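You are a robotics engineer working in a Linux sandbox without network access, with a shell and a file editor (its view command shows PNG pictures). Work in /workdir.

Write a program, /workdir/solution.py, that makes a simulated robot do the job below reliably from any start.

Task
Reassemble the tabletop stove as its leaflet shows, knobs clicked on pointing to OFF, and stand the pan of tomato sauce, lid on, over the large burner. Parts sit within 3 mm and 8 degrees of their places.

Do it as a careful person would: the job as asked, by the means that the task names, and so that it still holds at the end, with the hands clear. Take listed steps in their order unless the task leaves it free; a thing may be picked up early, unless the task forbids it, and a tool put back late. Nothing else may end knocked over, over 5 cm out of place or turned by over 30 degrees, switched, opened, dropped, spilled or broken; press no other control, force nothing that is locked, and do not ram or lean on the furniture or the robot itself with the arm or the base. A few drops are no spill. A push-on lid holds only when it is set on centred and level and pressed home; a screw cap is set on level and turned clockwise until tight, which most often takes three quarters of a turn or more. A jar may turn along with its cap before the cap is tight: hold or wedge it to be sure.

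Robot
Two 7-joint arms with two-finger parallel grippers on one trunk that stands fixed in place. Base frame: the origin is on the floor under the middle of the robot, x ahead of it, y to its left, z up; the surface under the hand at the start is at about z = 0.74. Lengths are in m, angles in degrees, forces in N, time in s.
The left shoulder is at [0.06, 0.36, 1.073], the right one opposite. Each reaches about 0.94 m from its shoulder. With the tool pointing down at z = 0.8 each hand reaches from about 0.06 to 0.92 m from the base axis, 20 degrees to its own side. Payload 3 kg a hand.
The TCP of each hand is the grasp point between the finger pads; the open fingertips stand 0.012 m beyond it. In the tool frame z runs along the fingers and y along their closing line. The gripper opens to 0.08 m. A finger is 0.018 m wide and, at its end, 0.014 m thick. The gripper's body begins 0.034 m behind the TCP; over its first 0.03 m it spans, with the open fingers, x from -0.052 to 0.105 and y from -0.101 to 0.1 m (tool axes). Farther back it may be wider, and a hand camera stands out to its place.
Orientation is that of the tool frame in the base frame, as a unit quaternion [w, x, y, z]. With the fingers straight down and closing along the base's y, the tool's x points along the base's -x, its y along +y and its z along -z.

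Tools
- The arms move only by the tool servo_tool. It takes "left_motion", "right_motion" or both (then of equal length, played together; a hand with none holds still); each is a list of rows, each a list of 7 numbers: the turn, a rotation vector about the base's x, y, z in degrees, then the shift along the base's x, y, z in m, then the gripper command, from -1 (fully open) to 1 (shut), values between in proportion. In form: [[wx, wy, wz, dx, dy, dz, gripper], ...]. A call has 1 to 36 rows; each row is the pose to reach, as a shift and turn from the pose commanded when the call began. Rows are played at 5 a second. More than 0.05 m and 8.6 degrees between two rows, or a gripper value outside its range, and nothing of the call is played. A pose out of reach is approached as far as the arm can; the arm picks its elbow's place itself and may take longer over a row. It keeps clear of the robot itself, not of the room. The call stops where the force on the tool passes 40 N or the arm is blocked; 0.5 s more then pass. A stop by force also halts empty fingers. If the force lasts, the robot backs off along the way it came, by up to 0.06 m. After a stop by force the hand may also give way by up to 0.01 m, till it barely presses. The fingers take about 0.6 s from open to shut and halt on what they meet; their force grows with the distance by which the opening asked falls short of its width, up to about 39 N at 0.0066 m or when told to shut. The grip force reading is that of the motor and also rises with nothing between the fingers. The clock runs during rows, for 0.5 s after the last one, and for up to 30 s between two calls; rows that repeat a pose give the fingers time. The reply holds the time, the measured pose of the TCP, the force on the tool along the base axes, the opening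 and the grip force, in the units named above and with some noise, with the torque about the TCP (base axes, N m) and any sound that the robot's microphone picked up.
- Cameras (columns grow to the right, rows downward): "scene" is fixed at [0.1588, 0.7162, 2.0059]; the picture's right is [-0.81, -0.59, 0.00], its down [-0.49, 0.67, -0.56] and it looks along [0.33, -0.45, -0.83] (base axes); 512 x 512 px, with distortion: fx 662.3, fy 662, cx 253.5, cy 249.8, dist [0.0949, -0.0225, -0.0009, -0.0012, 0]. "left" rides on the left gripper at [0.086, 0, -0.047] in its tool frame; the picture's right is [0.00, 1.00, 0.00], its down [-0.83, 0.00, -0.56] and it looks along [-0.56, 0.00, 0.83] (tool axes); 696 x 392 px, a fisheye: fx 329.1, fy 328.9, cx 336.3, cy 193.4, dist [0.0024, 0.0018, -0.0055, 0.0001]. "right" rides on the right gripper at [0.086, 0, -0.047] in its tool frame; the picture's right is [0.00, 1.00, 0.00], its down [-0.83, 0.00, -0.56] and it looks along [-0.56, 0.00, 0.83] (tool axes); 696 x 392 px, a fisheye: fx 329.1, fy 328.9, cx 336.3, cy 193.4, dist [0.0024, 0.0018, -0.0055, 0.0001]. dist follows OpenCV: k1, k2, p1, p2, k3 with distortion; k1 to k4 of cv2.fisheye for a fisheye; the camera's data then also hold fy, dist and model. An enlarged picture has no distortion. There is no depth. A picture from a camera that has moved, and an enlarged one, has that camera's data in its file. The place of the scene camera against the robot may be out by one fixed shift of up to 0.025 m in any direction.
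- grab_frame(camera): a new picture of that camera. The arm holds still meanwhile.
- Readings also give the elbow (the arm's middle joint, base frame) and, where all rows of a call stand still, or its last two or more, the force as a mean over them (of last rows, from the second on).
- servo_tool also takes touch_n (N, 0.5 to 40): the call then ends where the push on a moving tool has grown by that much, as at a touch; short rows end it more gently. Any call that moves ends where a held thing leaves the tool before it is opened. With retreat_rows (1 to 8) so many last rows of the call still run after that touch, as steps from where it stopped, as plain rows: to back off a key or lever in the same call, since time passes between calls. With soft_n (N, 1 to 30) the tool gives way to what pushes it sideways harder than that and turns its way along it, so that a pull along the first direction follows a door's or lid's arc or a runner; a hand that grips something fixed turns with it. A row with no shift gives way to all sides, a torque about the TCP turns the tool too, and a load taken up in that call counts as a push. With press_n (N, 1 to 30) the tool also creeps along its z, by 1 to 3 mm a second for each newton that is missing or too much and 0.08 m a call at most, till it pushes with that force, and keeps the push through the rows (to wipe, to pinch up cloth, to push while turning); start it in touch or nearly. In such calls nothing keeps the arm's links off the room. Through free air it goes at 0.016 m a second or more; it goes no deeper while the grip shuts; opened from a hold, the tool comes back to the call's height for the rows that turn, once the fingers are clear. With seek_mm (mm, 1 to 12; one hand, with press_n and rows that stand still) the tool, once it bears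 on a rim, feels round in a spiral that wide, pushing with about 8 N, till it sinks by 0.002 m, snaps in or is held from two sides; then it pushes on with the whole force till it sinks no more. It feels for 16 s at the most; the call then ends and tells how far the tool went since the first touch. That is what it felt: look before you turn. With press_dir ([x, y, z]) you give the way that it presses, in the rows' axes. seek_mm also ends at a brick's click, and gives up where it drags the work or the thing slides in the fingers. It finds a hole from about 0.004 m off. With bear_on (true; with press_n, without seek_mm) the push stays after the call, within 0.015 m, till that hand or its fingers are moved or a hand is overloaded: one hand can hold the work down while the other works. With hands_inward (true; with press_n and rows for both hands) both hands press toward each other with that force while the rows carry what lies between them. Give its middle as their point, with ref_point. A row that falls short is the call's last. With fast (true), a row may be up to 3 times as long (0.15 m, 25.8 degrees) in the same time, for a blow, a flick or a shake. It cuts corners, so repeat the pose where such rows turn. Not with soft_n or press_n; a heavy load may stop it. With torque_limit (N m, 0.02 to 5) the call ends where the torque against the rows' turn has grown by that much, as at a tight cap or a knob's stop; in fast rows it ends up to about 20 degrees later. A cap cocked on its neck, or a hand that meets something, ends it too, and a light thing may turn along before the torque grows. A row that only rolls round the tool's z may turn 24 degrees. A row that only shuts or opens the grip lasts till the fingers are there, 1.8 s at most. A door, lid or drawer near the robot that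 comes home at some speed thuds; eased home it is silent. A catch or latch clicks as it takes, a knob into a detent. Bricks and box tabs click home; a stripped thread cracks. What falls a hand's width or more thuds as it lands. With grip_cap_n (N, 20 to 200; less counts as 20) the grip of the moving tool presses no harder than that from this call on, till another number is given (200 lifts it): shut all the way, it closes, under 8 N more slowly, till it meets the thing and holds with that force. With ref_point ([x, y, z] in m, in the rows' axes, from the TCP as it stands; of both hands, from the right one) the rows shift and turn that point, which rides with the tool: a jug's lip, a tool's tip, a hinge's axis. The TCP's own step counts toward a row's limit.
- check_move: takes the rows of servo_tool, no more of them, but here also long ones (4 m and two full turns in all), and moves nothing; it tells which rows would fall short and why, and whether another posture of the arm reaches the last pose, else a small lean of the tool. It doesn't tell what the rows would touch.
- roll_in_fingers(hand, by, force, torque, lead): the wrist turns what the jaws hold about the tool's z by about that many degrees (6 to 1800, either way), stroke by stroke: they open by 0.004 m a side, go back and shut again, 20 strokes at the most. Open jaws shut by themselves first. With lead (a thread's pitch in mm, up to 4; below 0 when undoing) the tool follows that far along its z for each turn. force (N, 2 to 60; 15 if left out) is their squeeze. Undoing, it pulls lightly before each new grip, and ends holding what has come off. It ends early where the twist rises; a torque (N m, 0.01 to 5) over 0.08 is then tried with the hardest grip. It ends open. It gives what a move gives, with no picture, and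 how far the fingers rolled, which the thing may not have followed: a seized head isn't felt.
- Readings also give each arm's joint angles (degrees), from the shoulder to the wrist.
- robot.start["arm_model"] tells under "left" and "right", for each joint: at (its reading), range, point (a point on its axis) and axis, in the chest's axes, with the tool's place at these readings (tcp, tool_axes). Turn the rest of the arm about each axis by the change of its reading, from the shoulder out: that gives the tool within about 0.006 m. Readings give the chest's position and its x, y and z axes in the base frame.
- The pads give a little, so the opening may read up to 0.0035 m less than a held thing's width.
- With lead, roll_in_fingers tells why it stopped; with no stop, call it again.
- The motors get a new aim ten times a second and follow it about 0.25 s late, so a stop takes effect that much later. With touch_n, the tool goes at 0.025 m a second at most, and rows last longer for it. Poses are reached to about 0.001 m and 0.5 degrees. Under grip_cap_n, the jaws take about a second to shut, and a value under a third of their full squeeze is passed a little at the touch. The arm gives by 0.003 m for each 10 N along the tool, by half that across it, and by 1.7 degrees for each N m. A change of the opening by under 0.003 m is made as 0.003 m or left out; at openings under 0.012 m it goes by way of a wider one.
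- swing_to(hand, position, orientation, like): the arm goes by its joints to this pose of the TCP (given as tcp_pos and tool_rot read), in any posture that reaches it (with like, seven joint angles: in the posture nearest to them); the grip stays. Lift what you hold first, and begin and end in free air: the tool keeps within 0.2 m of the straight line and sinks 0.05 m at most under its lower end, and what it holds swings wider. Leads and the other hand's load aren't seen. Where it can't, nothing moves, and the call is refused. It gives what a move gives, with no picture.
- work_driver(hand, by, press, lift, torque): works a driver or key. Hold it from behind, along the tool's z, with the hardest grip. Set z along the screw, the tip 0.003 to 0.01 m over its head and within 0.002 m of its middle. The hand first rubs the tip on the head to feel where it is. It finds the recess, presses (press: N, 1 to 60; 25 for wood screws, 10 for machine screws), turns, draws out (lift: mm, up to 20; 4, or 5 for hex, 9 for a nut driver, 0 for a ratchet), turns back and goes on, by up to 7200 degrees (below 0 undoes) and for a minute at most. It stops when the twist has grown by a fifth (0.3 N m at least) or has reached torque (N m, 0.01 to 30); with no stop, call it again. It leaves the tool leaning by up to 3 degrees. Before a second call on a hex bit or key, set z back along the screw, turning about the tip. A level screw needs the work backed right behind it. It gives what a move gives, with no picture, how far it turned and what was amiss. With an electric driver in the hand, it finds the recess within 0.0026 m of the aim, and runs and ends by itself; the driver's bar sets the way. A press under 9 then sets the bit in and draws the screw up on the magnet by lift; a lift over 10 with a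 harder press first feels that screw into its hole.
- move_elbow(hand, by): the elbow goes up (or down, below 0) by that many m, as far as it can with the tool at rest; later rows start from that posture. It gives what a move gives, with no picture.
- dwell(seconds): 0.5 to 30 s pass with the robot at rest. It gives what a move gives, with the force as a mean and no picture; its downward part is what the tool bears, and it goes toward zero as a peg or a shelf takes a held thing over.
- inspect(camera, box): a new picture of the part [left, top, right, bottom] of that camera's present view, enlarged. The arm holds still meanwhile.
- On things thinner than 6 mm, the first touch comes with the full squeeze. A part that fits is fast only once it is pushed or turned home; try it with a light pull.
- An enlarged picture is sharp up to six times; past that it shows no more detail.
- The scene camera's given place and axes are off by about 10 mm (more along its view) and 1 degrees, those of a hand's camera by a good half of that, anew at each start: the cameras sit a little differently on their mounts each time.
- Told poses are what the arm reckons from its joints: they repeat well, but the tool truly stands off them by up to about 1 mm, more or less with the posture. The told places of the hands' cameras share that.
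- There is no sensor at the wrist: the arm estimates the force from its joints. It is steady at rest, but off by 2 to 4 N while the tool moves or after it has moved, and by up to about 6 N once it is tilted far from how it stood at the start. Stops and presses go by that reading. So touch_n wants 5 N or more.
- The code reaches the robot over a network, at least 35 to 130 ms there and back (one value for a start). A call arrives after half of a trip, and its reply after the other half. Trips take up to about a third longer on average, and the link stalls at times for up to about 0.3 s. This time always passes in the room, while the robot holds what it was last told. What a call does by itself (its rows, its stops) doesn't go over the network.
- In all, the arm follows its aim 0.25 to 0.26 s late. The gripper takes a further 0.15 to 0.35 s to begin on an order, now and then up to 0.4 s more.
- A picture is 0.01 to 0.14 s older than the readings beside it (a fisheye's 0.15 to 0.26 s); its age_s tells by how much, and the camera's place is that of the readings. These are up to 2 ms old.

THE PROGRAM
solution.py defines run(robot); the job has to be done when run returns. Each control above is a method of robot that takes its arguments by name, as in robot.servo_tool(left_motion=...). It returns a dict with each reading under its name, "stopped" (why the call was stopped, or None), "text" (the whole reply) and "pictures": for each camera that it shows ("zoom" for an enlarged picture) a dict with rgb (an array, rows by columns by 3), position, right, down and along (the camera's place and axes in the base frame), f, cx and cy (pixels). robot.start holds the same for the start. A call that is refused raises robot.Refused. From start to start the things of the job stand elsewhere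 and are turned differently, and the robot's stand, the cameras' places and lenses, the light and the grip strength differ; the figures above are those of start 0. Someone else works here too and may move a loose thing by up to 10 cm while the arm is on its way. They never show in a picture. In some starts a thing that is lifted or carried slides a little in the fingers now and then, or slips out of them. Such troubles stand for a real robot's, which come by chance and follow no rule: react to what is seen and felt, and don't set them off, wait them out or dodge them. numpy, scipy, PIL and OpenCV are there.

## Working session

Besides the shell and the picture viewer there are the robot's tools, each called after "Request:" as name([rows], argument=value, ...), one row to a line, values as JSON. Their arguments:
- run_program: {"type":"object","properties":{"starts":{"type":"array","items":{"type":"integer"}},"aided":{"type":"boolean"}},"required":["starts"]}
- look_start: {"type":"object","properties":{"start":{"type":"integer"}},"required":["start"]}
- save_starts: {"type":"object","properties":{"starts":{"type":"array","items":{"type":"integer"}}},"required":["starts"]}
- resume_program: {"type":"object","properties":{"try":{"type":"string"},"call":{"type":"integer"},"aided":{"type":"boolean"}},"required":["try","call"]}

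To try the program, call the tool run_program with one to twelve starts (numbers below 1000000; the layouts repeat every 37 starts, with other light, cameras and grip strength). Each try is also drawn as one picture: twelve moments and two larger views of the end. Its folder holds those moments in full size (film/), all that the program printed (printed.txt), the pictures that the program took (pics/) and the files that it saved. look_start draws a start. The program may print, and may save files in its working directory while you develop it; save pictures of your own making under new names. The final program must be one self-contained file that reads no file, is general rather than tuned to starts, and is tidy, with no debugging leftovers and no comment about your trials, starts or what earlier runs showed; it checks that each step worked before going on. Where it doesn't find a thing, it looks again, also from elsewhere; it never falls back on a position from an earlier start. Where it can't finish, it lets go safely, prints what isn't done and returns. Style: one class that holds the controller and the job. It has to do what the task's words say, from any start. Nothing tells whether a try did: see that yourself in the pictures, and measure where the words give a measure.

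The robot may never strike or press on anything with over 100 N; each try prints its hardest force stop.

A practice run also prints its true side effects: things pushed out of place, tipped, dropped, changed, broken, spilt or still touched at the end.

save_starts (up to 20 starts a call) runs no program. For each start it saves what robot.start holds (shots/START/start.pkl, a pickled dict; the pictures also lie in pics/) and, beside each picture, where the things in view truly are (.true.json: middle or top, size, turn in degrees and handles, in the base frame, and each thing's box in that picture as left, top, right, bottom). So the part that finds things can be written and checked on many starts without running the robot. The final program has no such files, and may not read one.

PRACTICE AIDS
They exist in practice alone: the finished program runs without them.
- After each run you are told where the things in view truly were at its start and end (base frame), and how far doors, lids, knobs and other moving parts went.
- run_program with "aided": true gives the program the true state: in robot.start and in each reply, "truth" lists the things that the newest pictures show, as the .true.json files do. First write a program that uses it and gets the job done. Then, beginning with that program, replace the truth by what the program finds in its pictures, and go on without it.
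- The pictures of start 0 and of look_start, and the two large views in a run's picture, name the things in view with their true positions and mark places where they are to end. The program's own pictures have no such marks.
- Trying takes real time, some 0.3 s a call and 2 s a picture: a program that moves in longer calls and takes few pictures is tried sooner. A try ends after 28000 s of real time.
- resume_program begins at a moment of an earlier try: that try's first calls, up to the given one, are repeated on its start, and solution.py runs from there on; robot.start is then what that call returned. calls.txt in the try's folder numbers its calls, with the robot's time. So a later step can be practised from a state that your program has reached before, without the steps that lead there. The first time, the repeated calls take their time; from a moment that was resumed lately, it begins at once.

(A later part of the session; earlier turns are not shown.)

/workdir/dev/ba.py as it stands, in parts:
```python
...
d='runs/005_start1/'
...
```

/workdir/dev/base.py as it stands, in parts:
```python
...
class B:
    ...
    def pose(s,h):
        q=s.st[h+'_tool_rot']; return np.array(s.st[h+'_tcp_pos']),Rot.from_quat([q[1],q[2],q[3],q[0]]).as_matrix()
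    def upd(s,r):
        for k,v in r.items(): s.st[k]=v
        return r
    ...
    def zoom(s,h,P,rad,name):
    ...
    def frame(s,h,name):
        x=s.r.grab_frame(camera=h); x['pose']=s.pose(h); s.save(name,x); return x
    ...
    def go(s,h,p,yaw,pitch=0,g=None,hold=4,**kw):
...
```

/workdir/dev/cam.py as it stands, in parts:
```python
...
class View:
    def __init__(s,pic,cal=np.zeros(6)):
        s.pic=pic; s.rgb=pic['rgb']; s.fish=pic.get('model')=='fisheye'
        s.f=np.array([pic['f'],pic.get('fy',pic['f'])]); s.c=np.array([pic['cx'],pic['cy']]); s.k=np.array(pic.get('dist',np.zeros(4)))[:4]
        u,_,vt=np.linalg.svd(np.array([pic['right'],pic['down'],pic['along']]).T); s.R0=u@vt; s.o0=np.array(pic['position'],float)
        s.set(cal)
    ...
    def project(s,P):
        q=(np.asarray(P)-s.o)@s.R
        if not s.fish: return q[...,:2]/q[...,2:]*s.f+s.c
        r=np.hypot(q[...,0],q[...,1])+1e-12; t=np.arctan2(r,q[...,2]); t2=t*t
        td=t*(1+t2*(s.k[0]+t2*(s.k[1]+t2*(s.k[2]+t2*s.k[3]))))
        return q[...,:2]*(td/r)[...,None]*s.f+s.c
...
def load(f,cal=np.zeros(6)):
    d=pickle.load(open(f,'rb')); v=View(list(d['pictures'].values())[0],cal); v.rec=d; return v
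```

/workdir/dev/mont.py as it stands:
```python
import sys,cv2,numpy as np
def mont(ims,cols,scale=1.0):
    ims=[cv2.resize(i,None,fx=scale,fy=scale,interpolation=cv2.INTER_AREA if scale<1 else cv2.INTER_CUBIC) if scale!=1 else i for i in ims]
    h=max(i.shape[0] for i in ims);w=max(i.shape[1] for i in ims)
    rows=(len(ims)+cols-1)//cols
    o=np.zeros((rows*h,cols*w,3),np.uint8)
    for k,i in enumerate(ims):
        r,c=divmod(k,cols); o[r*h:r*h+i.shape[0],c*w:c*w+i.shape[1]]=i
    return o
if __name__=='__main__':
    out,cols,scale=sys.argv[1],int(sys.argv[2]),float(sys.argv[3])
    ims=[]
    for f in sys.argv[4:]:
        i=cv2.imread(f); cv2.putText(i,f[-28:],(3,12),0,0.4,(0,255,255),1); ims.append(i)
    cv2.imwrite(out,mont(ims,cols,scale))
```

```bash
cd /workdir; cat runs/006_start1/printed.txt
sed -i "s/s.c=np.array(\[pic\['cx'\],pic\['cy'\]\]);/s.c=np.array([pic['cx'],pic['cy']])-(0.85 if s.fish else 0.5);/" dev/cam.py; python3 dev/ba.py 2>&1 | grep -A3 rms | grep -v '^--' | head -20
cat > dev/shape.py <<'E'
import sys; sys.path.insert(0,'dev')
from cam import *
from types import SimpleNamespace as NS
def rz(a): c,s=np.cos(a),np.sin(a); return np.array([[c,-s,0],[s,c,0],[0,0,1.]])
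def ring(r,z0,z1,bore=0.,top=None,at=(0,0),inner=False,n=48):
    return NS(kind='ring',r=r,top=r if top is None else top,bore=bore,z=(z0,z1),at=np.array([*at,0.]),R=np.eye(3),inner=inner,n=n)
def bar(x,y,z,turn=0.,inner=False,n=6):
    return NS(kind='bar',x=x,y=y,z=z,at=np.zeros(3),R=rz(turn),inner=inner,n=n)
def slab(o,d,lim):
    a,b=(lim[0]-o)/d,(lim[1]-o)/d
    return np.minimum(a,b),np.maximum(a,b)
def cyl(o,d,r):
    a=(d[:,:2]**2).sum(1); b=d[:,:2]@o[:2]; q=b*b-a*(o[:2]@o[:2]-r*r); w=np.sqrt(np.maximum(q,0))
    return np.where(q>0,(-b-w)/a,np.inf),np.where(q>0,(-b+w)/a,-np.inf)
def first_hit(solids,eye,P):
    d0=P-eye; d0/=np.linalg.norm(d0,axis=1,keepdims=True); best=np.full(len(P),np.inf)
    for s in solids:
        o=(eye-s.at)@s.R; d=d0@s.R+1e-12
        sp=[slab(o[2],d[:,2],s.z)]+([slab(o[0],d[:,0],s.x),slab(o[1],d[:,1],s.y)] if s.kind=='bar' else [cyl(o,d,min(s.r,s.top))])
        a=np.max([x[0] for x in sp],0); b=np.min([x[1] for x in sp],0)
        if s.kind=='ring' and s.bore:
            c,e=cyl(o,d,s.bore); a=np.where((a>c)&(a<e),e,a)
        best=np.minimum(best,np.where((a<b)&(a>0),a,np.inf))
    return best
def edges(solids,eye):
    P,T,I=[],[],[]
    for s in solids:
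        p,t=[],[]
        if s.kind=='ring':
            a=(np.arange(s.n)+.5)*2*np.pi/s.n; u=np.c_[np.cos(a),np.sin(a),0*a]
            for r,z in [(s.r,s.z[0]),(s.top,s.z[1])]+([(s.bore,s.z[0]),(s.bore,s.z[1])] if s.bore else []):
                p.append(u*r+[0,0,z]); t.append(u[:,[1,0,2]]*[-1,1,0])
            o=(eye-s.at)@s.R; k=(np.arange(6)+.5)[:,None]/6
            for sg in (-1,1):
                b=np.arctan2(o[1],o[0])+sg*np.arccos(min(1,s.r/np.hypot(o[0],o[1])))
                lo=np.array([s.r*np.cos(b),s.r*np.sin(b),s.z[0]]); hi=np.array([s.top*np.cos(b),s.top*np.sin(b),s.z[1]])
                p.append(lo+k*(hi-lo)); t.append(np.tile((hi-lo)/np.linalg.norm(hi-lo),(6,1)))
        else:
            L=[s.x,s.y,s.z]
            for i in range(3):
                k=(np.arange(s.n)+.5)/s.n
                for a in L[(i+1)%3]:
                    for b in L[(i+2)%3]:
                        q=np.zeros((s.n,3)); q[:,i]=L[i][0]+k*(L[i][1]-L[i][0]); q[:,(i+1)%3]=a; q[:,(i+2)%3]=b
                        p.append(q); t.append(np.tile(np.eye(3)[i],(s.n,1)))
        p=np.vstack(p); P.append(p@s.R.T+s.at); T.append(np.vstack(t)@s.R.T); I.append(np.full(len(p),s.inner))
    return np.vstack(P),np.vstack(T),np.concatenate(I)
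def outline(solids,eye):
    P,T,I=edges(solids,eye); d=np.linalg.norm(P-eye,axis=1)
    N=np.cross(T,P-eye); N/=np.linalg.norm(N,axis=1,keepdims=True)
    seen=first_hit(solids,eye,P)>d-4e-4
    a=np.isinf(first_hit(solids,eye,P+4e-4*N)); b=np.isinf(first_hit(solids,eye,P-4e-4*N))
    N[b]*=-1
    return P,N,seen&((a|b)|I),a|b
def shapefit(make,par,free,views,show=None,rng=(0.004,0.002,0.001,0.001,0.0006)):
    """par: dict in mm / deg with x,y,z,yaw"""
    def world(par,v):
        R=rz(np.radians(par['yaw'])); t=np.array([par['x'],par['y'],par['z']])/1000
        return make(NS(**{k:x/1000 for k,x in par.items()})),R,t,(v.o-t)@R
    for it,L in enumerate(rng):
        obs=[]
        for v in views:
            S,R,t,eye=world(par,v); P,N,ok,sil=outline(S,eye)
            P=P@R.T+t; N=N@R.T; uv=v.project(P); n=(v.project(P+1e-4*N)-uv); sc=np.linalg.norm(n,axis=1)/1e-4; n/=np.linalg.norm(n,axis=1,keepdims=True)
            ts=np.arange(-int(L*sc.mean()),int(L*sc.mean())+1)
            if not hasattr(v,'sm'): v.sm=cv2.GaussianBlur(v.rgb.astype(np.float32),(0,0),1.0)
            q=(uv[:,None]+ts[None,:,None]*n[:,None]).astype(np.float32)
            ok&=(q.min((1,2))>1)&(q.max((1,2))<694)
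            pr=cv2.remap(v.sm,q[...,0],q[...,1],cv2.INTER_LINEAR)
            g=np.linalg.norm(np.gradient(pr,axis=1),axis=2)
            i=np.clip((g*np.exp(-0.7*(ts/ts[-1])**2)).argmax(1),1,len(ts)-2); k=np.arange(len(i))
            den=g[k,i-1]-2*g[k,i]+g[k,i+1]; off=np.clip(0.5*(g[k,i-1]-g[k,i+1])/np.minimum(den,-1e-6),-1,1)
            ok&=(g[k,i]>1.5)&(i>1)&(i<len(ts)-2)
            obs.append((ok,uv+(ts[i]+off)[:,None]*n,n,sc))
        names=free if it>1 else [f for f in free if f in ('x','y','yaw')]
        def res(x):
            p=dict(par,**dict(zip(names,x))); out=[]
            for v,(ok,e,n,sc) in zip(views,obs):
                S,R,t,eye=world(p,v); P=edges(S,eye)[0]@R.T+t
                out.append((((v.project(P)-e)*n).sum(1)/sc*1000)[ok])
            return np.concatenate(out+[0.05*(x-x0)])
        x0=np.array([par[k] for k in names],float)
        r=least_squares(res,x0,loss='cauchy',f_scale=L*150,diff_step=None); par=dict(par,**dict(zip(names,r.x)))
    print({k:round(float(par[k]),2) for k in free},'med',np.median(abs(r.fun)).round(3),len(r.fun))
    ims=[]
    for v,(ok,e,n,sc) in zip(views,obs):
        S,R,t,eye=world(par,v); P,N,vis,sil=outline(S,eye); im=((v.rgb[...,::-1]/255.)**0.7*255).astype(np.uint8).copy()
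        for p in v.project(P@R.T+t)[vis]: cv2.circle(im,tuple(int(round(x*8)) for x in p),12,(0,255,0),-1,cv2.LINE_AA,3)
        ims.append(im[::-1,::-1])
    return par,ims
E
```

```text
done
right cal 96 cal [-1.791  7.676  5.44 ] [-0.114  0.424  0.179] rms px 0.04272966534627472
[[ -48.721  -73.011  -94.751  -49.942  -74.187  -95.917  -51.014  -75.319  -97.037]
 [-145.499 -121.589 -132.141   -0.719   23.209   12.661  144.164  168.059  157.518]
 [  -0.027   -0.074   -0.084   -0.223   -0.252   -0.21    -0.114   -0.06    -0.069]]
right calz 106 cal [-2.391  7.9    5.333] [-0.083  0.559  0.184] rms px 0.02447843106081507
[[ -48.802  -73.06   -94.793  -49.985  -74.262  -96.003  -51.174  -75.45   -97.208]
 [-145.623 -121.712 -132.291   -0.729   23.168   12.577  144.226  168.144  157.546]
 [  -0.       0.       0.001   -0.002   -0.028   -0.027   -0.066   -0.09    -0.082]]
left cal 80 cal [-0.256  1.413  5.38 ] [0.337 0.033 0.414] rms px 0.04764830116447683
[[ -48.371  -72.679  -94.397  -49.849  -74.18   -95.917  -51.308  -75.639  -97.38 ]
 [-144.395 -120.573 -131.086    0.482   24.355   13.765  145.309  169.085  158.463]
 [   0.995    0.888    1.017    1.006    1.018    1.039    1.318    1.427    1.413]]
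left calz 79 cal [-0.601  1.324  5.445] [0.327 0.12  0.464] rms px 0.03504300030144691
[[ -48.479  -99.194  -94.499  -49.827  -74.138  -95.894  -51.227  -75.503  -97.249]
 [-144.564 -147.181 -131.263    0.448   24.329   13.715  145.329  169.195  158.603]
 [   0.833  -47.728    0.808    0.987    1.018    1.014    1.229    1.229    1.163]]
```

```bash
cd /workdir; sed -i "s/(0.85 if s.fish else 0.5)/((0.55,0.8) if s.fish else 0.5)/" dev/cam.py
cat > dev/geo1.py <<'E'
import sys,glob; sys.path.insert(0,'dev')
from shape import *
from mont import mont
CAL={h:np.r_[np.array(c[:3])/1000,np.radians(c[3:])] for h,c in (('right',[-2.391,7.9,5.333,-0.083,0.559,0.184]),('left',[-0.601,1.324,5.445,0.327,0.12,0.464]))}
def V(n,h): return [load(f,CAL[h]) for f in sorted(glob.glob(f'runs/006_start1/{n}_?.pkl'))]
out=[]
def burner(p): return [ring(p.rt,0,p.ht,inner=True),ring(p.rb,p.ht,p.hb,bore=p.rh,inner=True),ring(p.rp,p.ht,p.hp,at=(-p.dp,0),inner=True,n=12)]
def spindle(p): return [ring(p.rw,0,p.hw,inner=True),ring(p.rs,p.hw,p.hs,inner=True,n=24),ring(p.rs,p.hs,p.hs2,top=p.rs2,inner=True,n=24)]
def tube(p): return [ring(p.r,0,p.h,bore=p.b,inner=True)]
def crown(p): return [ring(p.r,0,p.h,bore=p.b,inner=True),ring(p.r1,p.h,p.h2,top=p.r2,bore=p.b,inner=True)]+[bar((-p.r-p.fl,-p.r+0.001),tuple(sorted((s*p.f0,s*p.f1))),(p.z0,p.z1),inner=True) for s in (-1,1)]
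if __name__=='__main__':
  for k,(y,rb) in enumerate([(-145,17),(0,22),(145,27)]):
    p,ims=shapefit(burner,dict(x=612,y=-126+y,z=790,yaw=0.45,rt=50,ht=2,rb=rb,hb=15,rh=7.5,rp=2.3,hp=28,dp=rb+8),'x y yaw rt ht rb hb rh rp hp dp'.split(),V(f'burner{k}','right'))
    if k==1: out+=ims
  p,ims=shapefit(spindle,dict(x=513,y=-126.7,z=790,yaw=0,rw=7,hw=2,rs=3,hs=14,hs2=16,rs2=2),'x y rw hw rs hs hs2 rs2'.split(),V('spindle','right')); out+=ims[:1]
  p,ims=shapefit(tube,dict(x=782,y=76,z=741,yaw=0,r=7,h=30,b=4.7),'x y z r h b'.split(),V('tube','left')); out+=ims[1:]
  for n,x,y,yaw,r in (('large',714,334,16,30),('medium',905,330,-35,25),('small',739,434,36,20)):
    c,s=np.cos(np.radians(yaw)),np.sin(np.radians(yaw))
    p,ims=shapefit(crown,dict(x=x+4.5*c,y=y+4.5*s,z=741,yaw=yaw,r=r,h=14,b=7.6,r1=r-7,r2=r-8,h2=19,fl=9,f0=3.2,f1=6.2,z0=1,z1=7),'x y z yaw r h b r1 r2 h2 fl f0 f1 z0 z1'.split(),V('crown_'+n,'left')); out+=ims[-1:]
  cv2.imwrite('view/a.png',mont(out,4,0.6))
E
python3 dev/geo1.py
```

```text
{'x': 616.05, 'y': -271.21, 'yaw': 0.45, 'rt': 50.36, 'ht': 2.81, 'rb': 17.95, 'hb': 15.26, 'rh': 7.4, 'rp': 2.16, 'hp': 27.43, 'dp': 25.48} med 0.084 342
{'x': 614.91, 'y': -126.23, 'yaw': 0.9, 'rt': 50.18, 'ht': 2.42, 'rb': 22.97, 'hb': 15.06, 'rh': 7.35, 'rp': 2.03, 'hp': 27.59, 'dp': 30.44} med 0.109 473
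{'x': 613.93, 'y': 18.82, 'yaw': 0.24, 'rt': 50.1, 'ht': 3.3, 'rb': 27.95, 'hb': 14.82, 'rh': 7.49, 'rp': 2.25, 'hp': 29.26, 'dp': 35.61} med 0.081 352
{'x': 512.65, 'y': -127.09, 'rw': 6.96, 'hw': 1.84, 'rs': 2.95, 'hs': 14.28, 'hs2': 16.32, 'rs2': 2.55} med 0.082 435
{'x': 781.78, 'y': 77.48, 'z': 740.43, 'r': 6.99, 'h': 29.54, 'b': 4.43} med 0.024 260
{'x': 718.18, 'y': 336.05, 'z': 741.11, 'yaw': 15.38, 'r': 29.92, 'h': 13.96, 'b': 7.73, 'r1': 23.12, 'r2': 22.17, 'h2': 18.53, 'fl': 8.7, 'f0': 3.4, 'f1': 5.97, 'z0': -0.42, 'z1': 5.57} med 0.05 893
{'x': 908.68, 'y': 328.71, 'z': 741.1, 'yaw': -34.73, 'r': 24.98, 'h': 13.95, 'b': 7.72, 'r1': 18.0, 'r2': 17.2, 'h2': 18.5, 'fl': 8.86, 'f0': 3.37, 'f1': 6.0, 'z0': -0.3, 'z1': 5.44} med 0.059 620
{'x': 743.04, 'y': 437.35, 'z': 741.13, 'yaw': 36.24, 'r': 19.93, 'h': 14.06, 'b': 7.74, 'r1': 13.1, 'r2': 12.2, 'h2': 18.64, 'fl': 8.68, 'f0': 3.37, 'f1': 6.02, 'z0': -0.32, 'z1': 5.25} med 0.063 944
```

View /workdir/view/a.png

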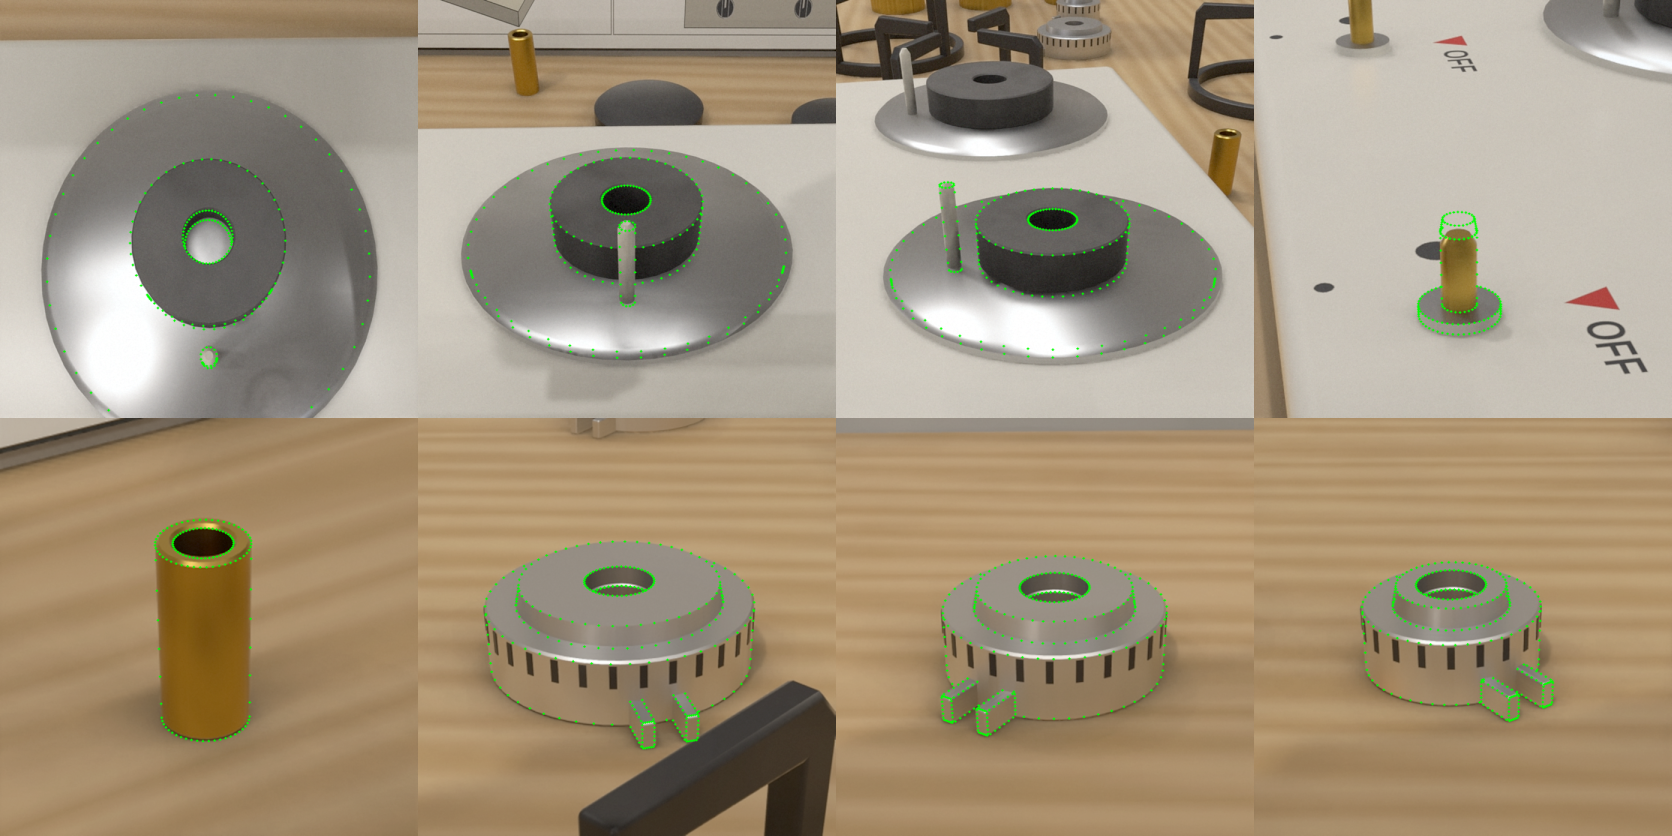

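```bash
cd /workdir; cat > dev/geo2.py <<'E'
import sys; sys.path.insert(0,'dev')
from geo1 import *
def cap(p): return [ring(p.r,0,p.h),ring(p.r*0.7,p.h,p.h2)]
def knob(p): return [ring(p.r,0,p.h),bar((-p.l,p.l),(-p.w,p.w),(p.h,p.h2)),bar((p.s0,p.s1),(-p.sw,p.sw),(p.hs-0.0002,p.hs),inner=True)]
def lid(p): return [ring(p.r,p.z0,p.z1,bore=p.b),ring(p.rk,p.k0,p.k1),ring(p.rk,p.k1,p.k2,top=p.rk2),ring(p.rn,p.n0,p.k0)]
def pan(p): return [ring(p.r0,0,p.h,top=p.r),ring(p.r,p.h-0.0005,p.h,bore=p.b,inner=True),bar((p.h0,p.h1),(-p.w,p.w),(p.z0,p.z1))]
def stand(p): return [ring(p.r,0,p.h,bore=p.b)]+[x for k in range(4) for x in (bar((p.p0,p.p1),(-p.w,p.w),(p.h,p.h2-0.002),np.pi/4+k*np.pi/2),bar((p.a0,p.p1-0.002),(-p.w,p.w),(p.h1,p.h2),np.pi/4+k*np.pi/2))]
if __name__=='__main__':
  p,ims=shapefit(spindle,dict(x=513,y=-126.7,z=790,yaw=0,rw=7,hw=2,rs=3,hs=12,hs2=13.7,rs2=2),'x y rw hw rs hs hs2 rs2'.split(),V('spindle','right'))
  for n,x,y,r in (('large',788,-137,30),('medium',770,-238,25),('small',794,-308,20)):
    p,ims=shapefit(cap,dict(x=x,y=y,z=740,yaw=0,r=r,h=8,h2=9.5),'x y z r h'.split(),V('cap_'+n,'right'))
  out+=ims[-1:]
  p,ims=shapefit(knob,dict(x=552,y=-390,z=740,yaw=43,r=16,h=12,l=15,w=5.5,h2=24.5,s0=3,s1=15,sw=1.3,hs=25),'x y z yaw r h l w h2 s0 s1 sw hs'.split(),V('knob','right')); out+=ims[1:]
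  p,ims=shapefit(lid,dict(x=684,y=-444,z=740,yaw=0,r=72,z0=5,z1=8,b=62,rk=12,k0=25,k1=35,k2=39,rk2=9,rn=6.5,n0=18),'x y r z0 z1 b rk k0 k1 k2 rk2 rn n0'.split(),V('lid','right')); out+=ims[-1:]
  a=np.radians(-107)
  p,ims=shapefit(pan,dict(x=881-54.5*np.cos(a),y=-492-54.5*np.sin(a),z=740,yaw=-107,r0=67,h=45,r=71,b=68,h0=88,h1=180,w=10,z0=30,z1=44),'x y yaw r0 h r b h0 h1 w z0 z1'.split(),V('pan','right')); out+=ims[1:]
  p,ims=shapefit(stand,dict(x=568,y=349,z=741,yaw=2,r=60,b=53,h=6,p0=55,p1=62,w=2.7,h2=52,h1=45,a0=20),'x y z yaw r b h p0 p1 w h2 h1 a0'.split(),V('stand','left')); out+=ims[-1:]
  cv2.imwrite('view/a.png',mont(out,4,0.68))
E
python3 dev/geo2.py
```

```text
{'x': 512.66, 'y': -127.07, 'rw': 6.96, 'hw': 1.84, 'rs': 3.02, 'hs': 12.21, 'hs2': 13.81, 'rs2': 2.03} med 0.081 495
{'x': 787.86, 'y': -137.43, 'z': 739.04, 'r': 29.89, 'h': 8.79} med 0.043 127
{'x': 769.79, 'y': -238.03, 'z': 740.1, 'r': 24.91, 'h': 8.24} med 0.048 117
{'x': 793.98, 'y': -308.03, 'z': 739.05, 'r': 19.89, 'h': 8.83} med 0.071 127
{'x': 551.98, 'y': -389.61, 'z': 739.67, 'yaw': 41.77, 'r': 15.92, 'h': 12.63, 'l': 14.42, 'w': 5.19, 'h2': 24.44, 's0': 2.46, 's1': 14.3, 'sw': 1.55, 'hs': 25.1} med 0.094 451
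{'x': 684.22, 'y': -443.8, 'r': 71.62, 'z0': 4.49, 'z1': 8.37, 'b': 62.4, 'rk': 11.11, 'k0': 20.34, 'k1': 38.31, 'k2': 38.33, 'rk2': 11.08, 'rn': 6.85, 'n0': 17.71} med 0.037 315
{'x': 896.97, 'y': -439.68, 'yaw': -106.81, 'r0': 67.75, 'h': 44.48, 'r': 70.94, 'b': 66.8, 'h0': 87.96, 'h1': 180.65, 'w': 9.59, 'z0': 28.99, 'z1': 44.08} med 0.0 12
{'x': 568.22, 'y': 350.62, 'z': 741.16, 'yaw': 2.51, 'r': 60.36, 'b': 53.7, 'h': 7.12, 'p0': 54.44, 'p1': 61.21, 'w': 2.87, 'h2': 51.11, 'h1': 43.97, 'a0': 20.32} med 0.072 531
```

View /workdir/view/a.png

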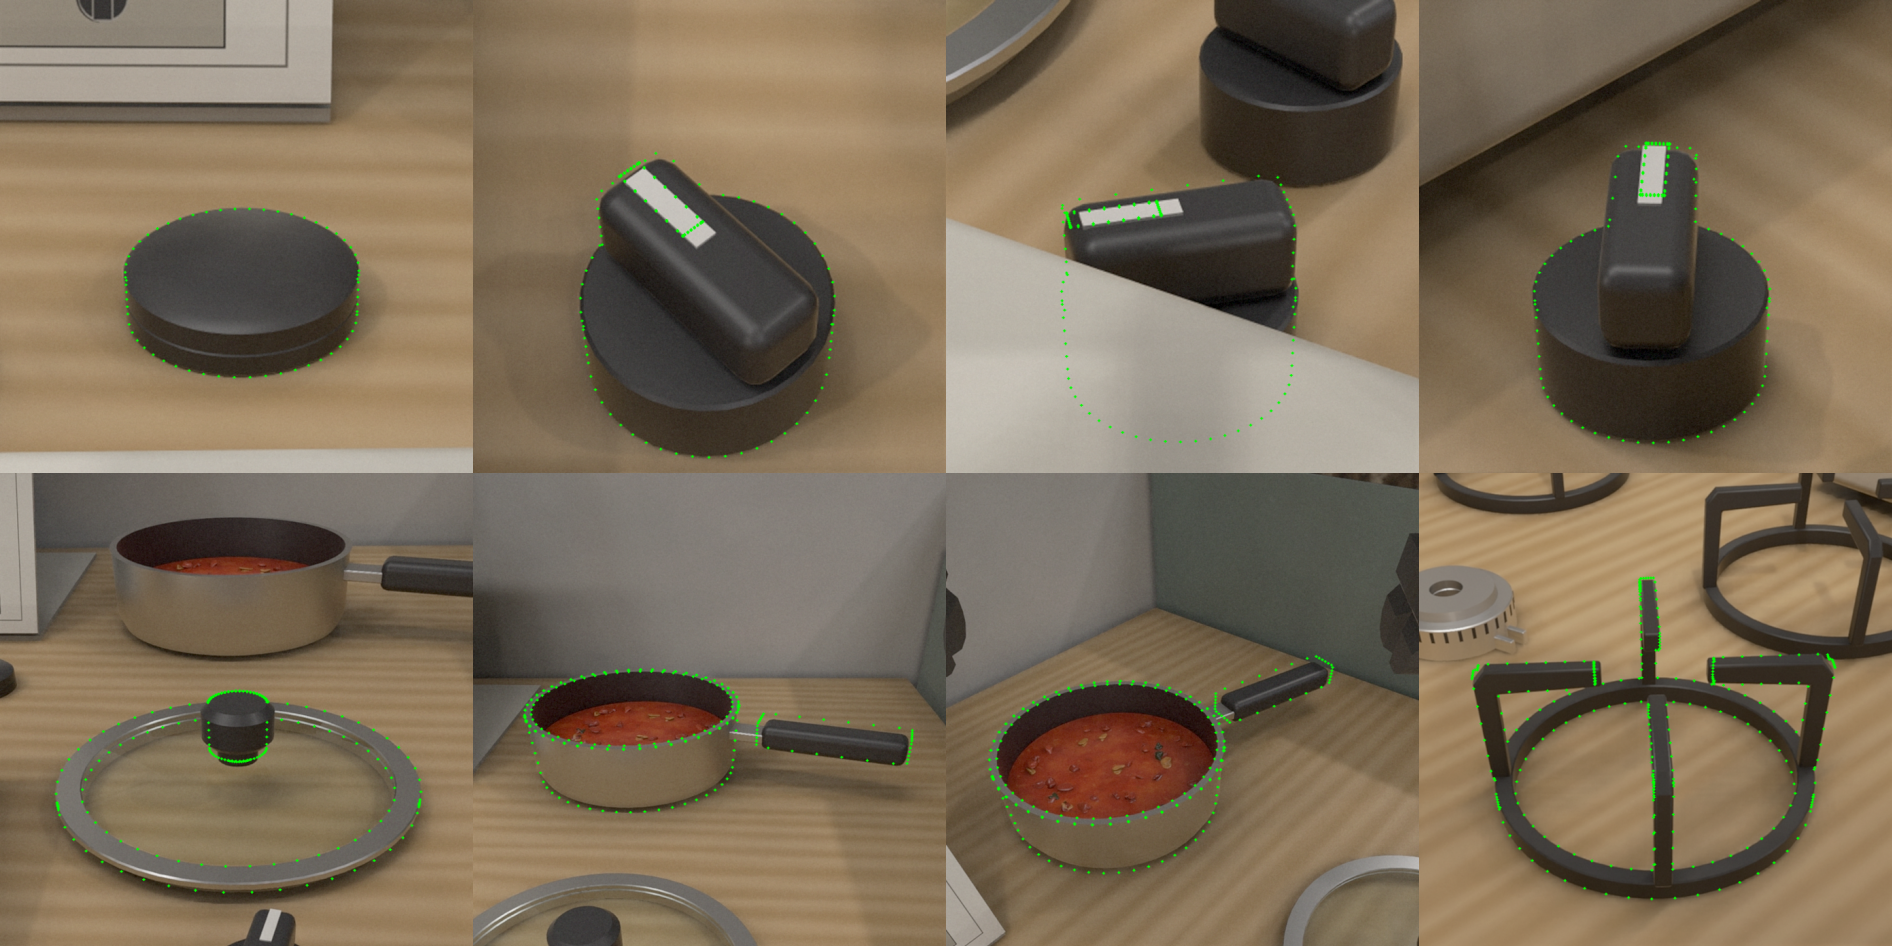

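```bash
cd /workdir; cat > dev/geo3.py <<'E'
import sys; sys.path.insert(0,'dev')
from geo2 import *
p,ims=shapefit(knob,dict(x=552,y=-389.6,z=739.7,yaw=42,r=15.9,h=12.6,l=14.,w=5.2,h2=24.,s0=0.3,s1=13,sw=1.5,hs=25.1),'x y yaw s0 s1 sw hs l w h2'.split(),[V('knob','right')[k] for k in (0,1,3)])
p=dict(x=897,y=-439.7,z=740,yaw=-107,r0=66,h=44,r=70.5,b=67,h0=89,h1=179,w=9,z0=29,z1=41)
for _ in range(2): p,ims=shapefit(pan,p,'x y yaw r0 h r b h0 h1 w z0 z1'.split(),V('pan','right'),rng=(0.004,0.004,0.004,0.003,0.0025))
out+=ims[:1]+ims[2:]
def stand(p): return [ring(p.r,0,p.h,bore=p.b)]+[x for k in range(4) for x in (bar((p.p0,p.p1),(-p.w,p.w),(p.h,p.hm),np.pi/4+k*np.pi/2),bar((p.q0,p.q1),(-p.w,p.w),(p.hm,p.h2-0.003),np.pi/4+k*np.pi/2),bar((p.a0,p.q1-0.003),(-p.w,p.w),(p.h1,p.h2),np.pi/4+k*np.pi/2))]
p=dict(x=568.2,y=350.6,z=741.1,yaw=2.5,r=60.4,b=53.7,h=7,p0=54,p1=60.5,q0=54,q1=61,hm=27,w=2.87,h2=51.3,h1=44,a0=19.5)
p,ims=shapefit(stand,p,'x y z yaw r b h p0 p1 q0 q1 w h2 h1 a0'.split(),V('stand','left'),rng=(0.002,0.002,0.002,0.0015,0.001)); out+=ims[1:2]
cv2.imwrite('view/a.png',mont(out,3,0.8))
ims=[]
for n in ('leaf0','leaf1','counter'):
    v=load(f'runs/006_start1/{n}.pkl',CAL['right']); im=v.rgb[...,::-1].copy()
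    for x in np.arange(0.8,1.3,0.05):
        for y in np.arange(-0.9,0.3,0.05):
            u=v.project([x,y,0.74]); cv2.circle(im,(int(u[0]),int(u[1])),2 if abs(x-0.9)<.001 or abs(y)<.001 or abs(y+0.7)<.001 else 1,(0,255,0),-1)
    ims.append(im)
cv2.imwrite('view/b.png',mont(ims,2,1))
E
python3 dev/geo3.py
```

```text
{'x': 551.88, 'y': -389.56, 'yaw': 41.72, 's0': -0.03, 's1': 13.08, 'sw': 1.56, 'hs': 25.53, 'l': 14.1, 'w': 5.27, 'h2': 24.05} med 0.08 423
{'x': 896.97, 'y': -439.67, 'yaw': -106.88, 'r0': 64.29, 'h': 44.65, 'r': 66.78, 'b': 66.81, 'h0': 91.28, 'h1': 178.99, 'w': 8.09, 'z0': 27.43, 'z1': 40.84} med 0.138 903
{'x': 896.98, 'y': -439.67, 'yaw': -106.88, 'r0': 64.24, 'h': 44.65, 'r': 66.78, 'b': 66.81, 'h0': 91.27, 'h1': 179.0, 'w': 8.08, 'z0': 27.42, 'z1': 40.84} med 0.14 902
{'x': 568.19, 'y': 350.65, 'z': 741.19, 'yaw': 2.5, 'r': 60.34, 'b': 53.7, 'h': 7.15, 'p0': 54.61, 'p1': 61.07, 'q0': 54.33, 'q1': 60.98, 'w': 2.93, 'h2': 50.54, 'h1': 44.84, 'a0': 18.21} med 0.112 919
```

View /workdir/view/a.png

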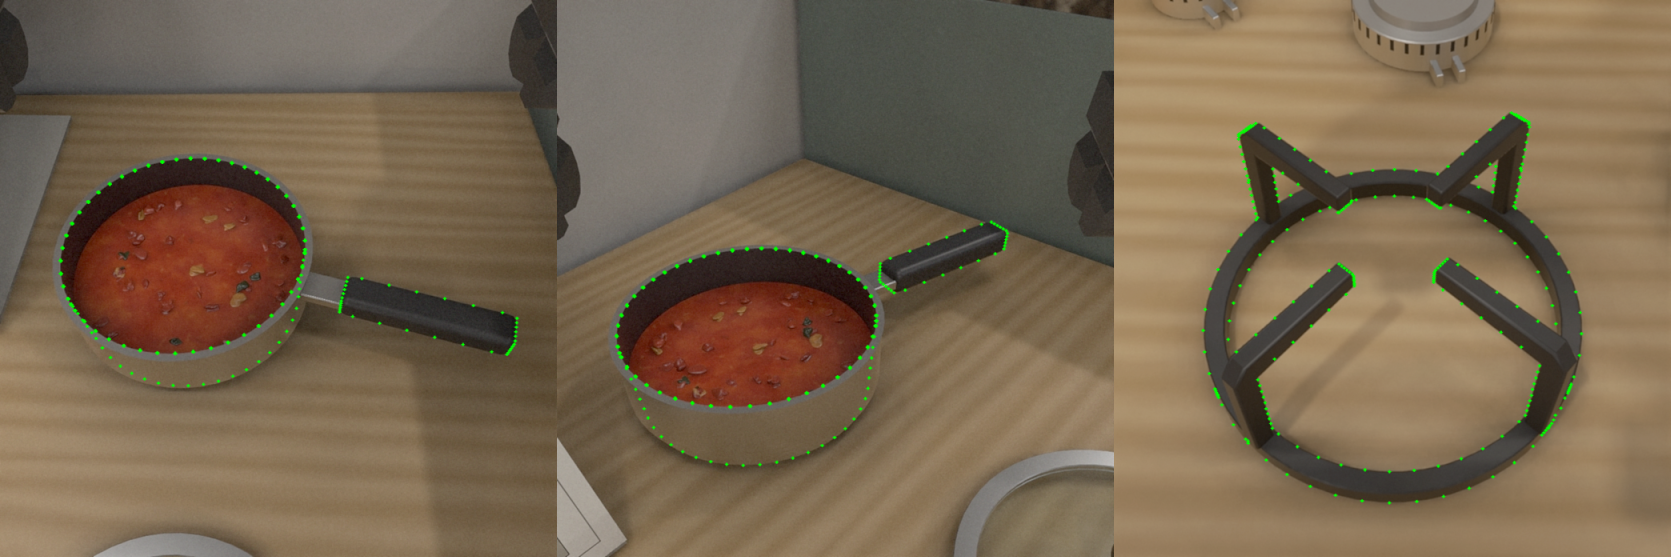

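View /workdir/view/b.png

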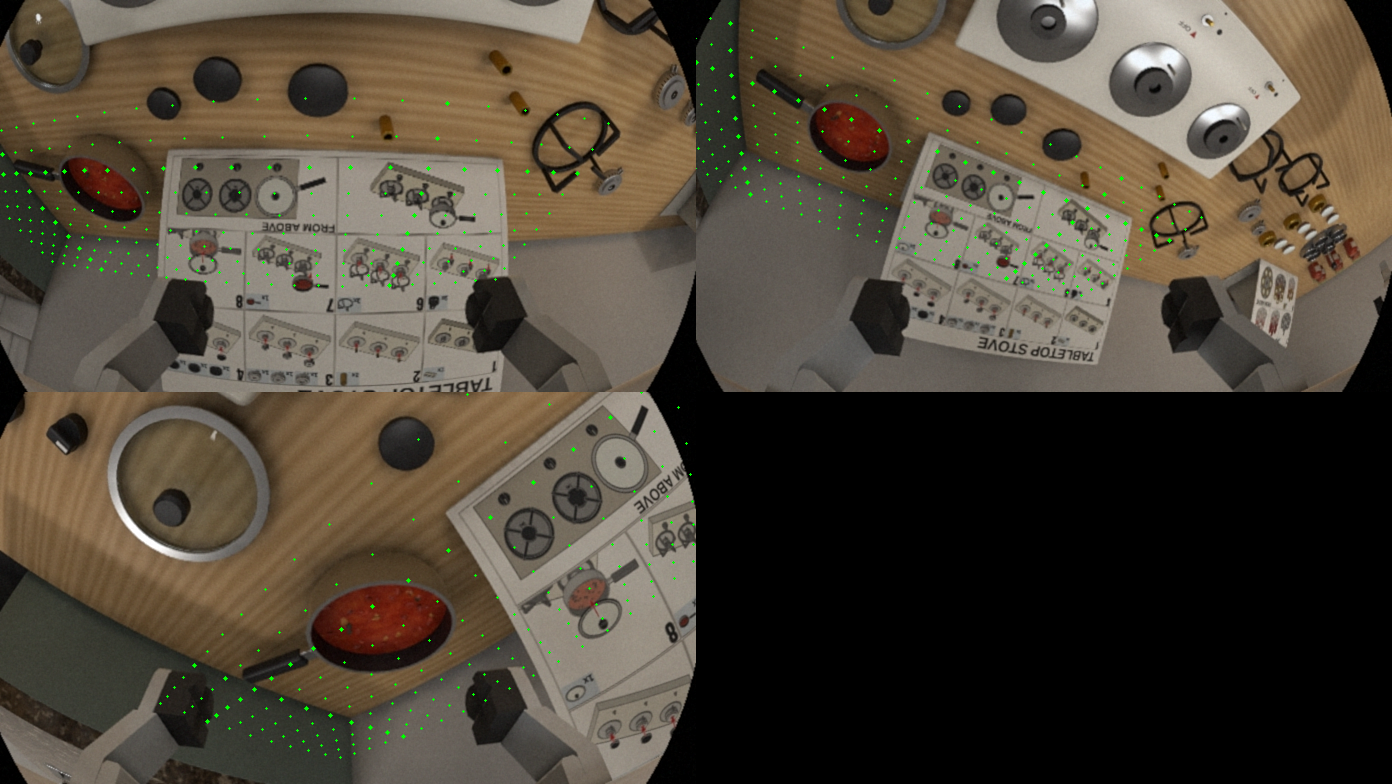

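```bash
cd /workdir; cat > dev/geo4.py <<'E'
import sys; sys.path.insert(0,'dev')
from geo1 import *
np.set_printoptions(suppress=True,precision=3,linewidth=200)
a,b,c=[load(f'runs/006_start1/{n}.pkl',CAL['right']) for n in ('leaf0','leaf1','counter')]
def tri(*o):
    A=np.zeros((3,3));B=np.zeros(3)
    for v,uv in o:
        d=v.ray(uv);M=np.eye(3)-np.outer(d,d);A+=M;B+=M@v.o
    return np.linalg.solve(A,B)
print('bottom right',tri((a,(168,150)),(b,(234,133)),(c,(446,120))),a.hit((168,150),0.745))
print('bottom left',tri((a,(502,160)),(b,(435,217))),a.hit((502,160),0.745))
print('mid',tri((a,(338,235)),(b,(318,237))),'title',tri((a,(491,390)),(b,(393,358))))
print('corner',tri((a,(68,234)),(b,(50,151)),(c,(353,326))), b.hit((44,10),0.74),c.hit((5,165),0.74))
d=pickle.load(open('shots/1/start.pkl','rb')); s=View(d['pictures']['scene'])
print('top left',tri((b,(402,364)),(s,(119,135))))
ims=[]
for k in range(0,37,2):
    d=pickle.load(open(f'shots/{k}/start.pkl','rb')); v=View(d['pictures']['right'])
    gx,gy=np.meshgrid(np.arange(1.2,0.6,-0.002),np.arange(0.4,-0.85,-0.002),indexing='ij')
    uv=v.project(np.stack([gx,gy,0*gx+0.745],-1)).astype(np.float32); im=cv2.remap(v.rgb[...,::-1].copy(),uv[...,0],uv[...,1],cv2.INTER_LINEAR)
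    for x in (0.87,1.12): im[int((1.2-x)/0.002),::3]=(0,255,0)
    for y in (0.09,-0.32,-0.72): im[::3,int((0.4-y)/0.002)]=(0,255,0)
    ims.append(im)
cv2.imwrite('view/a.png',mont(ims[:16],4,0.7))
E
python3 dev/geo4.py
```

```text
bottom right [ 0.86  -0.324  0.748] [ 0.863 -0.326  0.745]
bottom left [0.882 0.1   0.737] [0.876 0.095 0.745]
mid [ 0.984 -0.114  0.788] title [1.025 0.076 0.997]
corner [ 1.085 -0.683  0.742] [ 0.772 -0.68   0.74 ] [ 0.481 -0.69   0.74 ]
top left [1.006 0.075 1.024]
```

View /workdir/view/a.png

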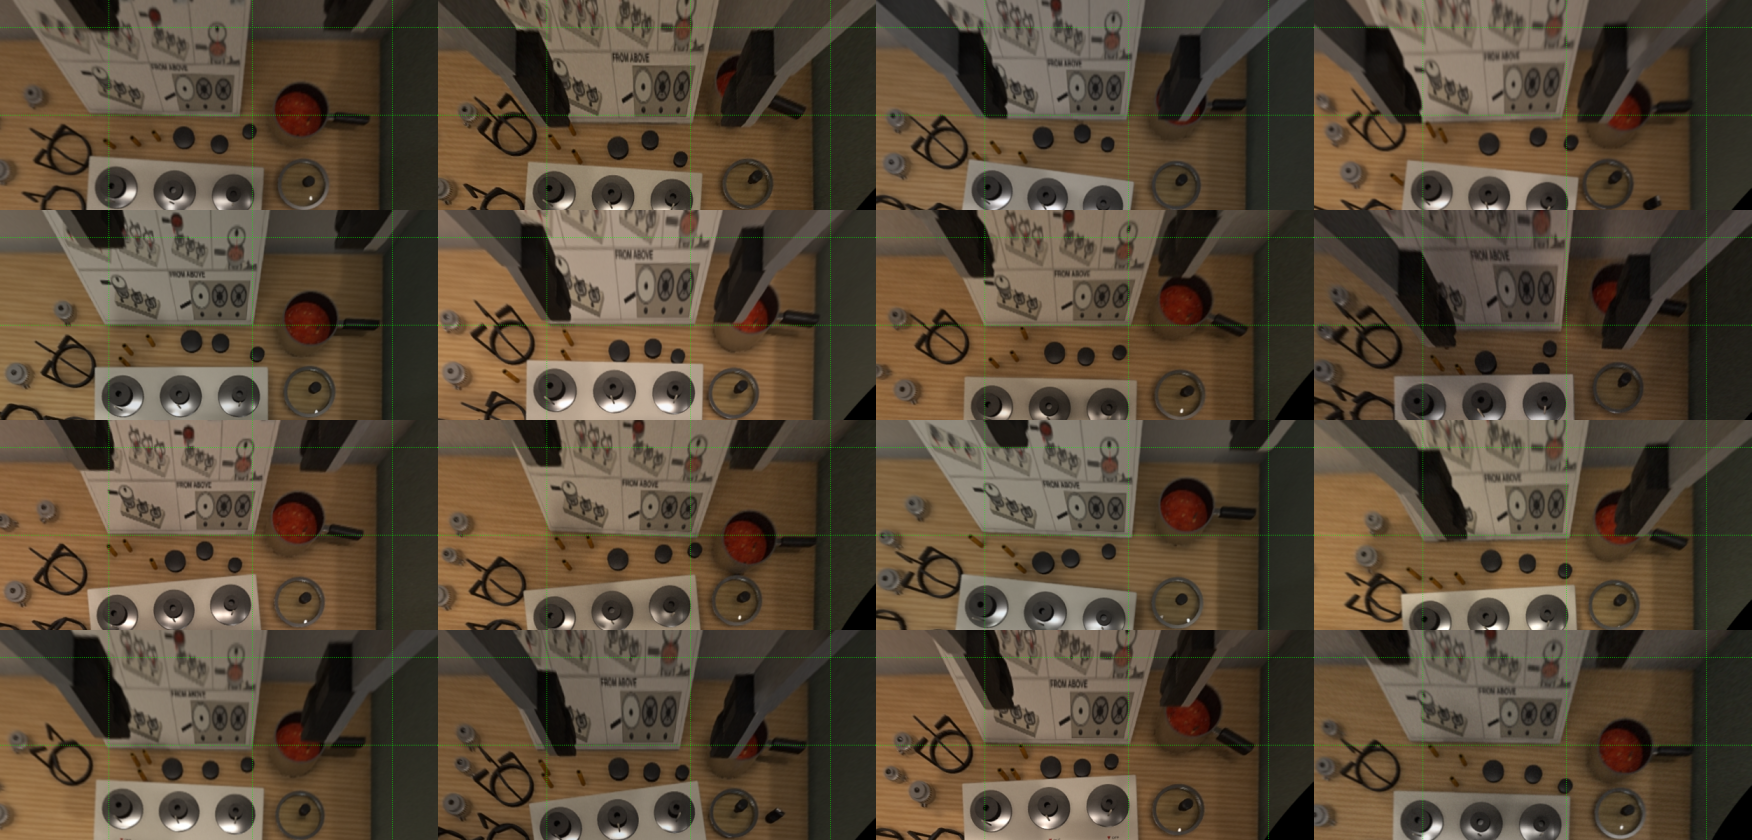

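```bash
cd /workdir; python3 - <<'E'
import sys,glob; sys.path.insert(0,'dev')
from cam import *
np.set_printoptions(suppress=True,precision=2,linewidth=200)
for h,pat in (('right','runs/006_start1/burner*_?.pkl'),('left','runs/006_start1/crown*_?.pkl')):
    A=[]
    for f in sorted(glob.glob(pat)):
        v=load(f); p,R=v.rec['pose']; A.append(np.r_[R.T@(v.o0-p)*1000,Rot.from_matrix(R.T@v.R0).as_euler('xyz',degrees=True)])
    print(h,np.mean(A,0),np.std(A,0))
for k in range(0,37,5):
    d=pickle.load(open(f'shots/{k}/start.pkl','rb'))
    for h in ('left','right'):
        v=View(d['pictures'][h]); q=d[h+'_tool_rot']; R=Rot.from_quat([*q[1:],q[0]]).as_matrix(); print(k,h,R.T@(v.o0-d[h+'_tcp_pos'])*1000,Rot.from_matrix(R.T@v.R0).as_euler('xyz',degrees=True),end=' ')
    print()
E
cat dev/base.py > solution.py; cat >> solution.py <<'E'
def run(robot):
    b=B(robot); h='right'
    b.go('left',[0.4,0.5,1.05],0)
    def rel(d,g=None,hold=2,n=1,**kw):
        if g is not None: b.g[h]=g/0.04*-1+1
        rows=[[0,0,0,*[float(x)*k/n for x in d],b.g[h]] for k in range(1,n+1)]; rows+=[rows[-1]]*hold
        p0=b.pose(h)[0]; t0=b.st['time_s']
        r=b.upd(robot.servo_tool(**{h+'_motion':rows},**kw))
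        extra={k:v for k,v in r.items() if not k.startswith(('left','right','chest','text','truth','pictures','time_s')) and v is not None}
        print('rel',np.round(np.array(d)*1000,2),g,kw,'->',np.round((b.pose(h)[0]-p0)*1000,1),b.pose(h)[0],r[h+'_tool_rot'],'F',r[h+'_contact_force'],'gap',r[h+'_finger_gap'],r[h+'_grip_force'],'t',round(r['time_s']-t0,1),extra)
        return r
    b.go(h,[0.552,-0.3896,0.82],42)
    for d in ([0,0,0],[0,0,0],[0.0003,0,0],[0.0003,0,0],[0.0003,0,0],[-0.0003,0,0],[-0.0003,0,0],[-0.0003,0,0],[0,0.0005,0],[0,-0.0005,0]): rel(d,0.03)
    b.go(h,[0.552,-0.3896,0.766],42); b.frame(h,'k0'); b.zoom(h,[0.552,-0.3896,0.755],0.03,'k1')
    rel([0,0,0],0,hold=0); b.zoom(h,[0.552,-0.3896,0.755],0.03,'k2'); p0=b.pose(h)[0]; off=np.array([0.5519,-0.3896,0])-p0
    b.go(h,[0.552,-0.3896,0.86],42)
    S=np.array([0.5139,-0.2720,0.84])
    b.go(h,S+[0,0,0.02],0.45);b.go(h,S,0.45); b.frame(h,'k3'); b.zoom(h,S-[0,0,0.025],0.04,'k4')
    rel(S-[0,0,0.008]-b.pose(h)[0]); rel((S-b.pose(h)[0])*[1,1,0])
    for k in range(9): 
        r=rel([0,0,-0.003],touch_n=25)
        if r['stopped'] or r[h+'_contact_force'][2]>25: break
    print(r['text'])
    rel([0,0,0]); rel([0,0,0],0.025,hold=0); rel([0,0,0.04],n=2); b.zoom(h,S-[0,0,0.035],0.04,'k5')
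    b.go(h,[0.45,-0.2,0.9],0); b.go(h,[0.42,-0.2,0.77],0,g=1)
    rel([0,0,-0.025],n=5,touch_n=6); rel([0,0,0]); rel([0,0,0.03])
    b.go(h,[0.45,-0.2,0.9],0)
    print('done')
E
```

```text
right [ 86.67   0.4  -46.74 -34.26   0.01  89.97] [0.19 0.16 0.08 0.04 0.05 0.03]
left [ 85.41   1.35 -48.17 -34.29   0.02  89.98] [0.14 0.22 0.14 0.04 0.04 0.03]
0 left [ 86.2   -0.9  -48.27] [-34.23  -0.08  90.09] 0 right [ 85.9  -0.2 -47.2] [-34.25  -0.06  90.06] 
5 left [ 86.1   -1.7  -48.47] [-34.13  -0.02  90.07] 5 right [ 85.5  -0.5 -47.2] [-34.17  -0.03  90.06] 
10 left [ 84.7  -0.1 -48. ] [-34.29  -0.03  89.98] 10 right [ 85.7    0.13 -47.3 ] [-34.27  -0.03  89.91] 
15 left [ 84.8   -0.57 -48.33] [-34.24  -0.06  89.95] 15 right [ 85.5  -0.2 -47.2] [-34.27  -0.03  89.98] 
20 left [ 84.4    0.13 -48.17] [-34.16  -0.08  89.9 ] 20 right [ 85.3   0.2 -47.3] [-34.19  -0.09  89.98] 
25 left [ 85.   -1.  -48.1] [-34.17  -0.02  90.07] 25 right [ 85.4  -0.3 -47.4] [-34.13   0.    90.03] 
30 left [ 85.    0.5 -47.8] [-34.27  -0.02  89.98] 30 right [ 85.6    0.23 -47.23] [-34.3   -0.01  89.91] 
35 left [ 85.3   -1.17 -48.3 ] [-34.2    0.07  90.04] 35 right [ 85.7  -0.2 -47.4] [-34.19   0.03  90.09] 
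```

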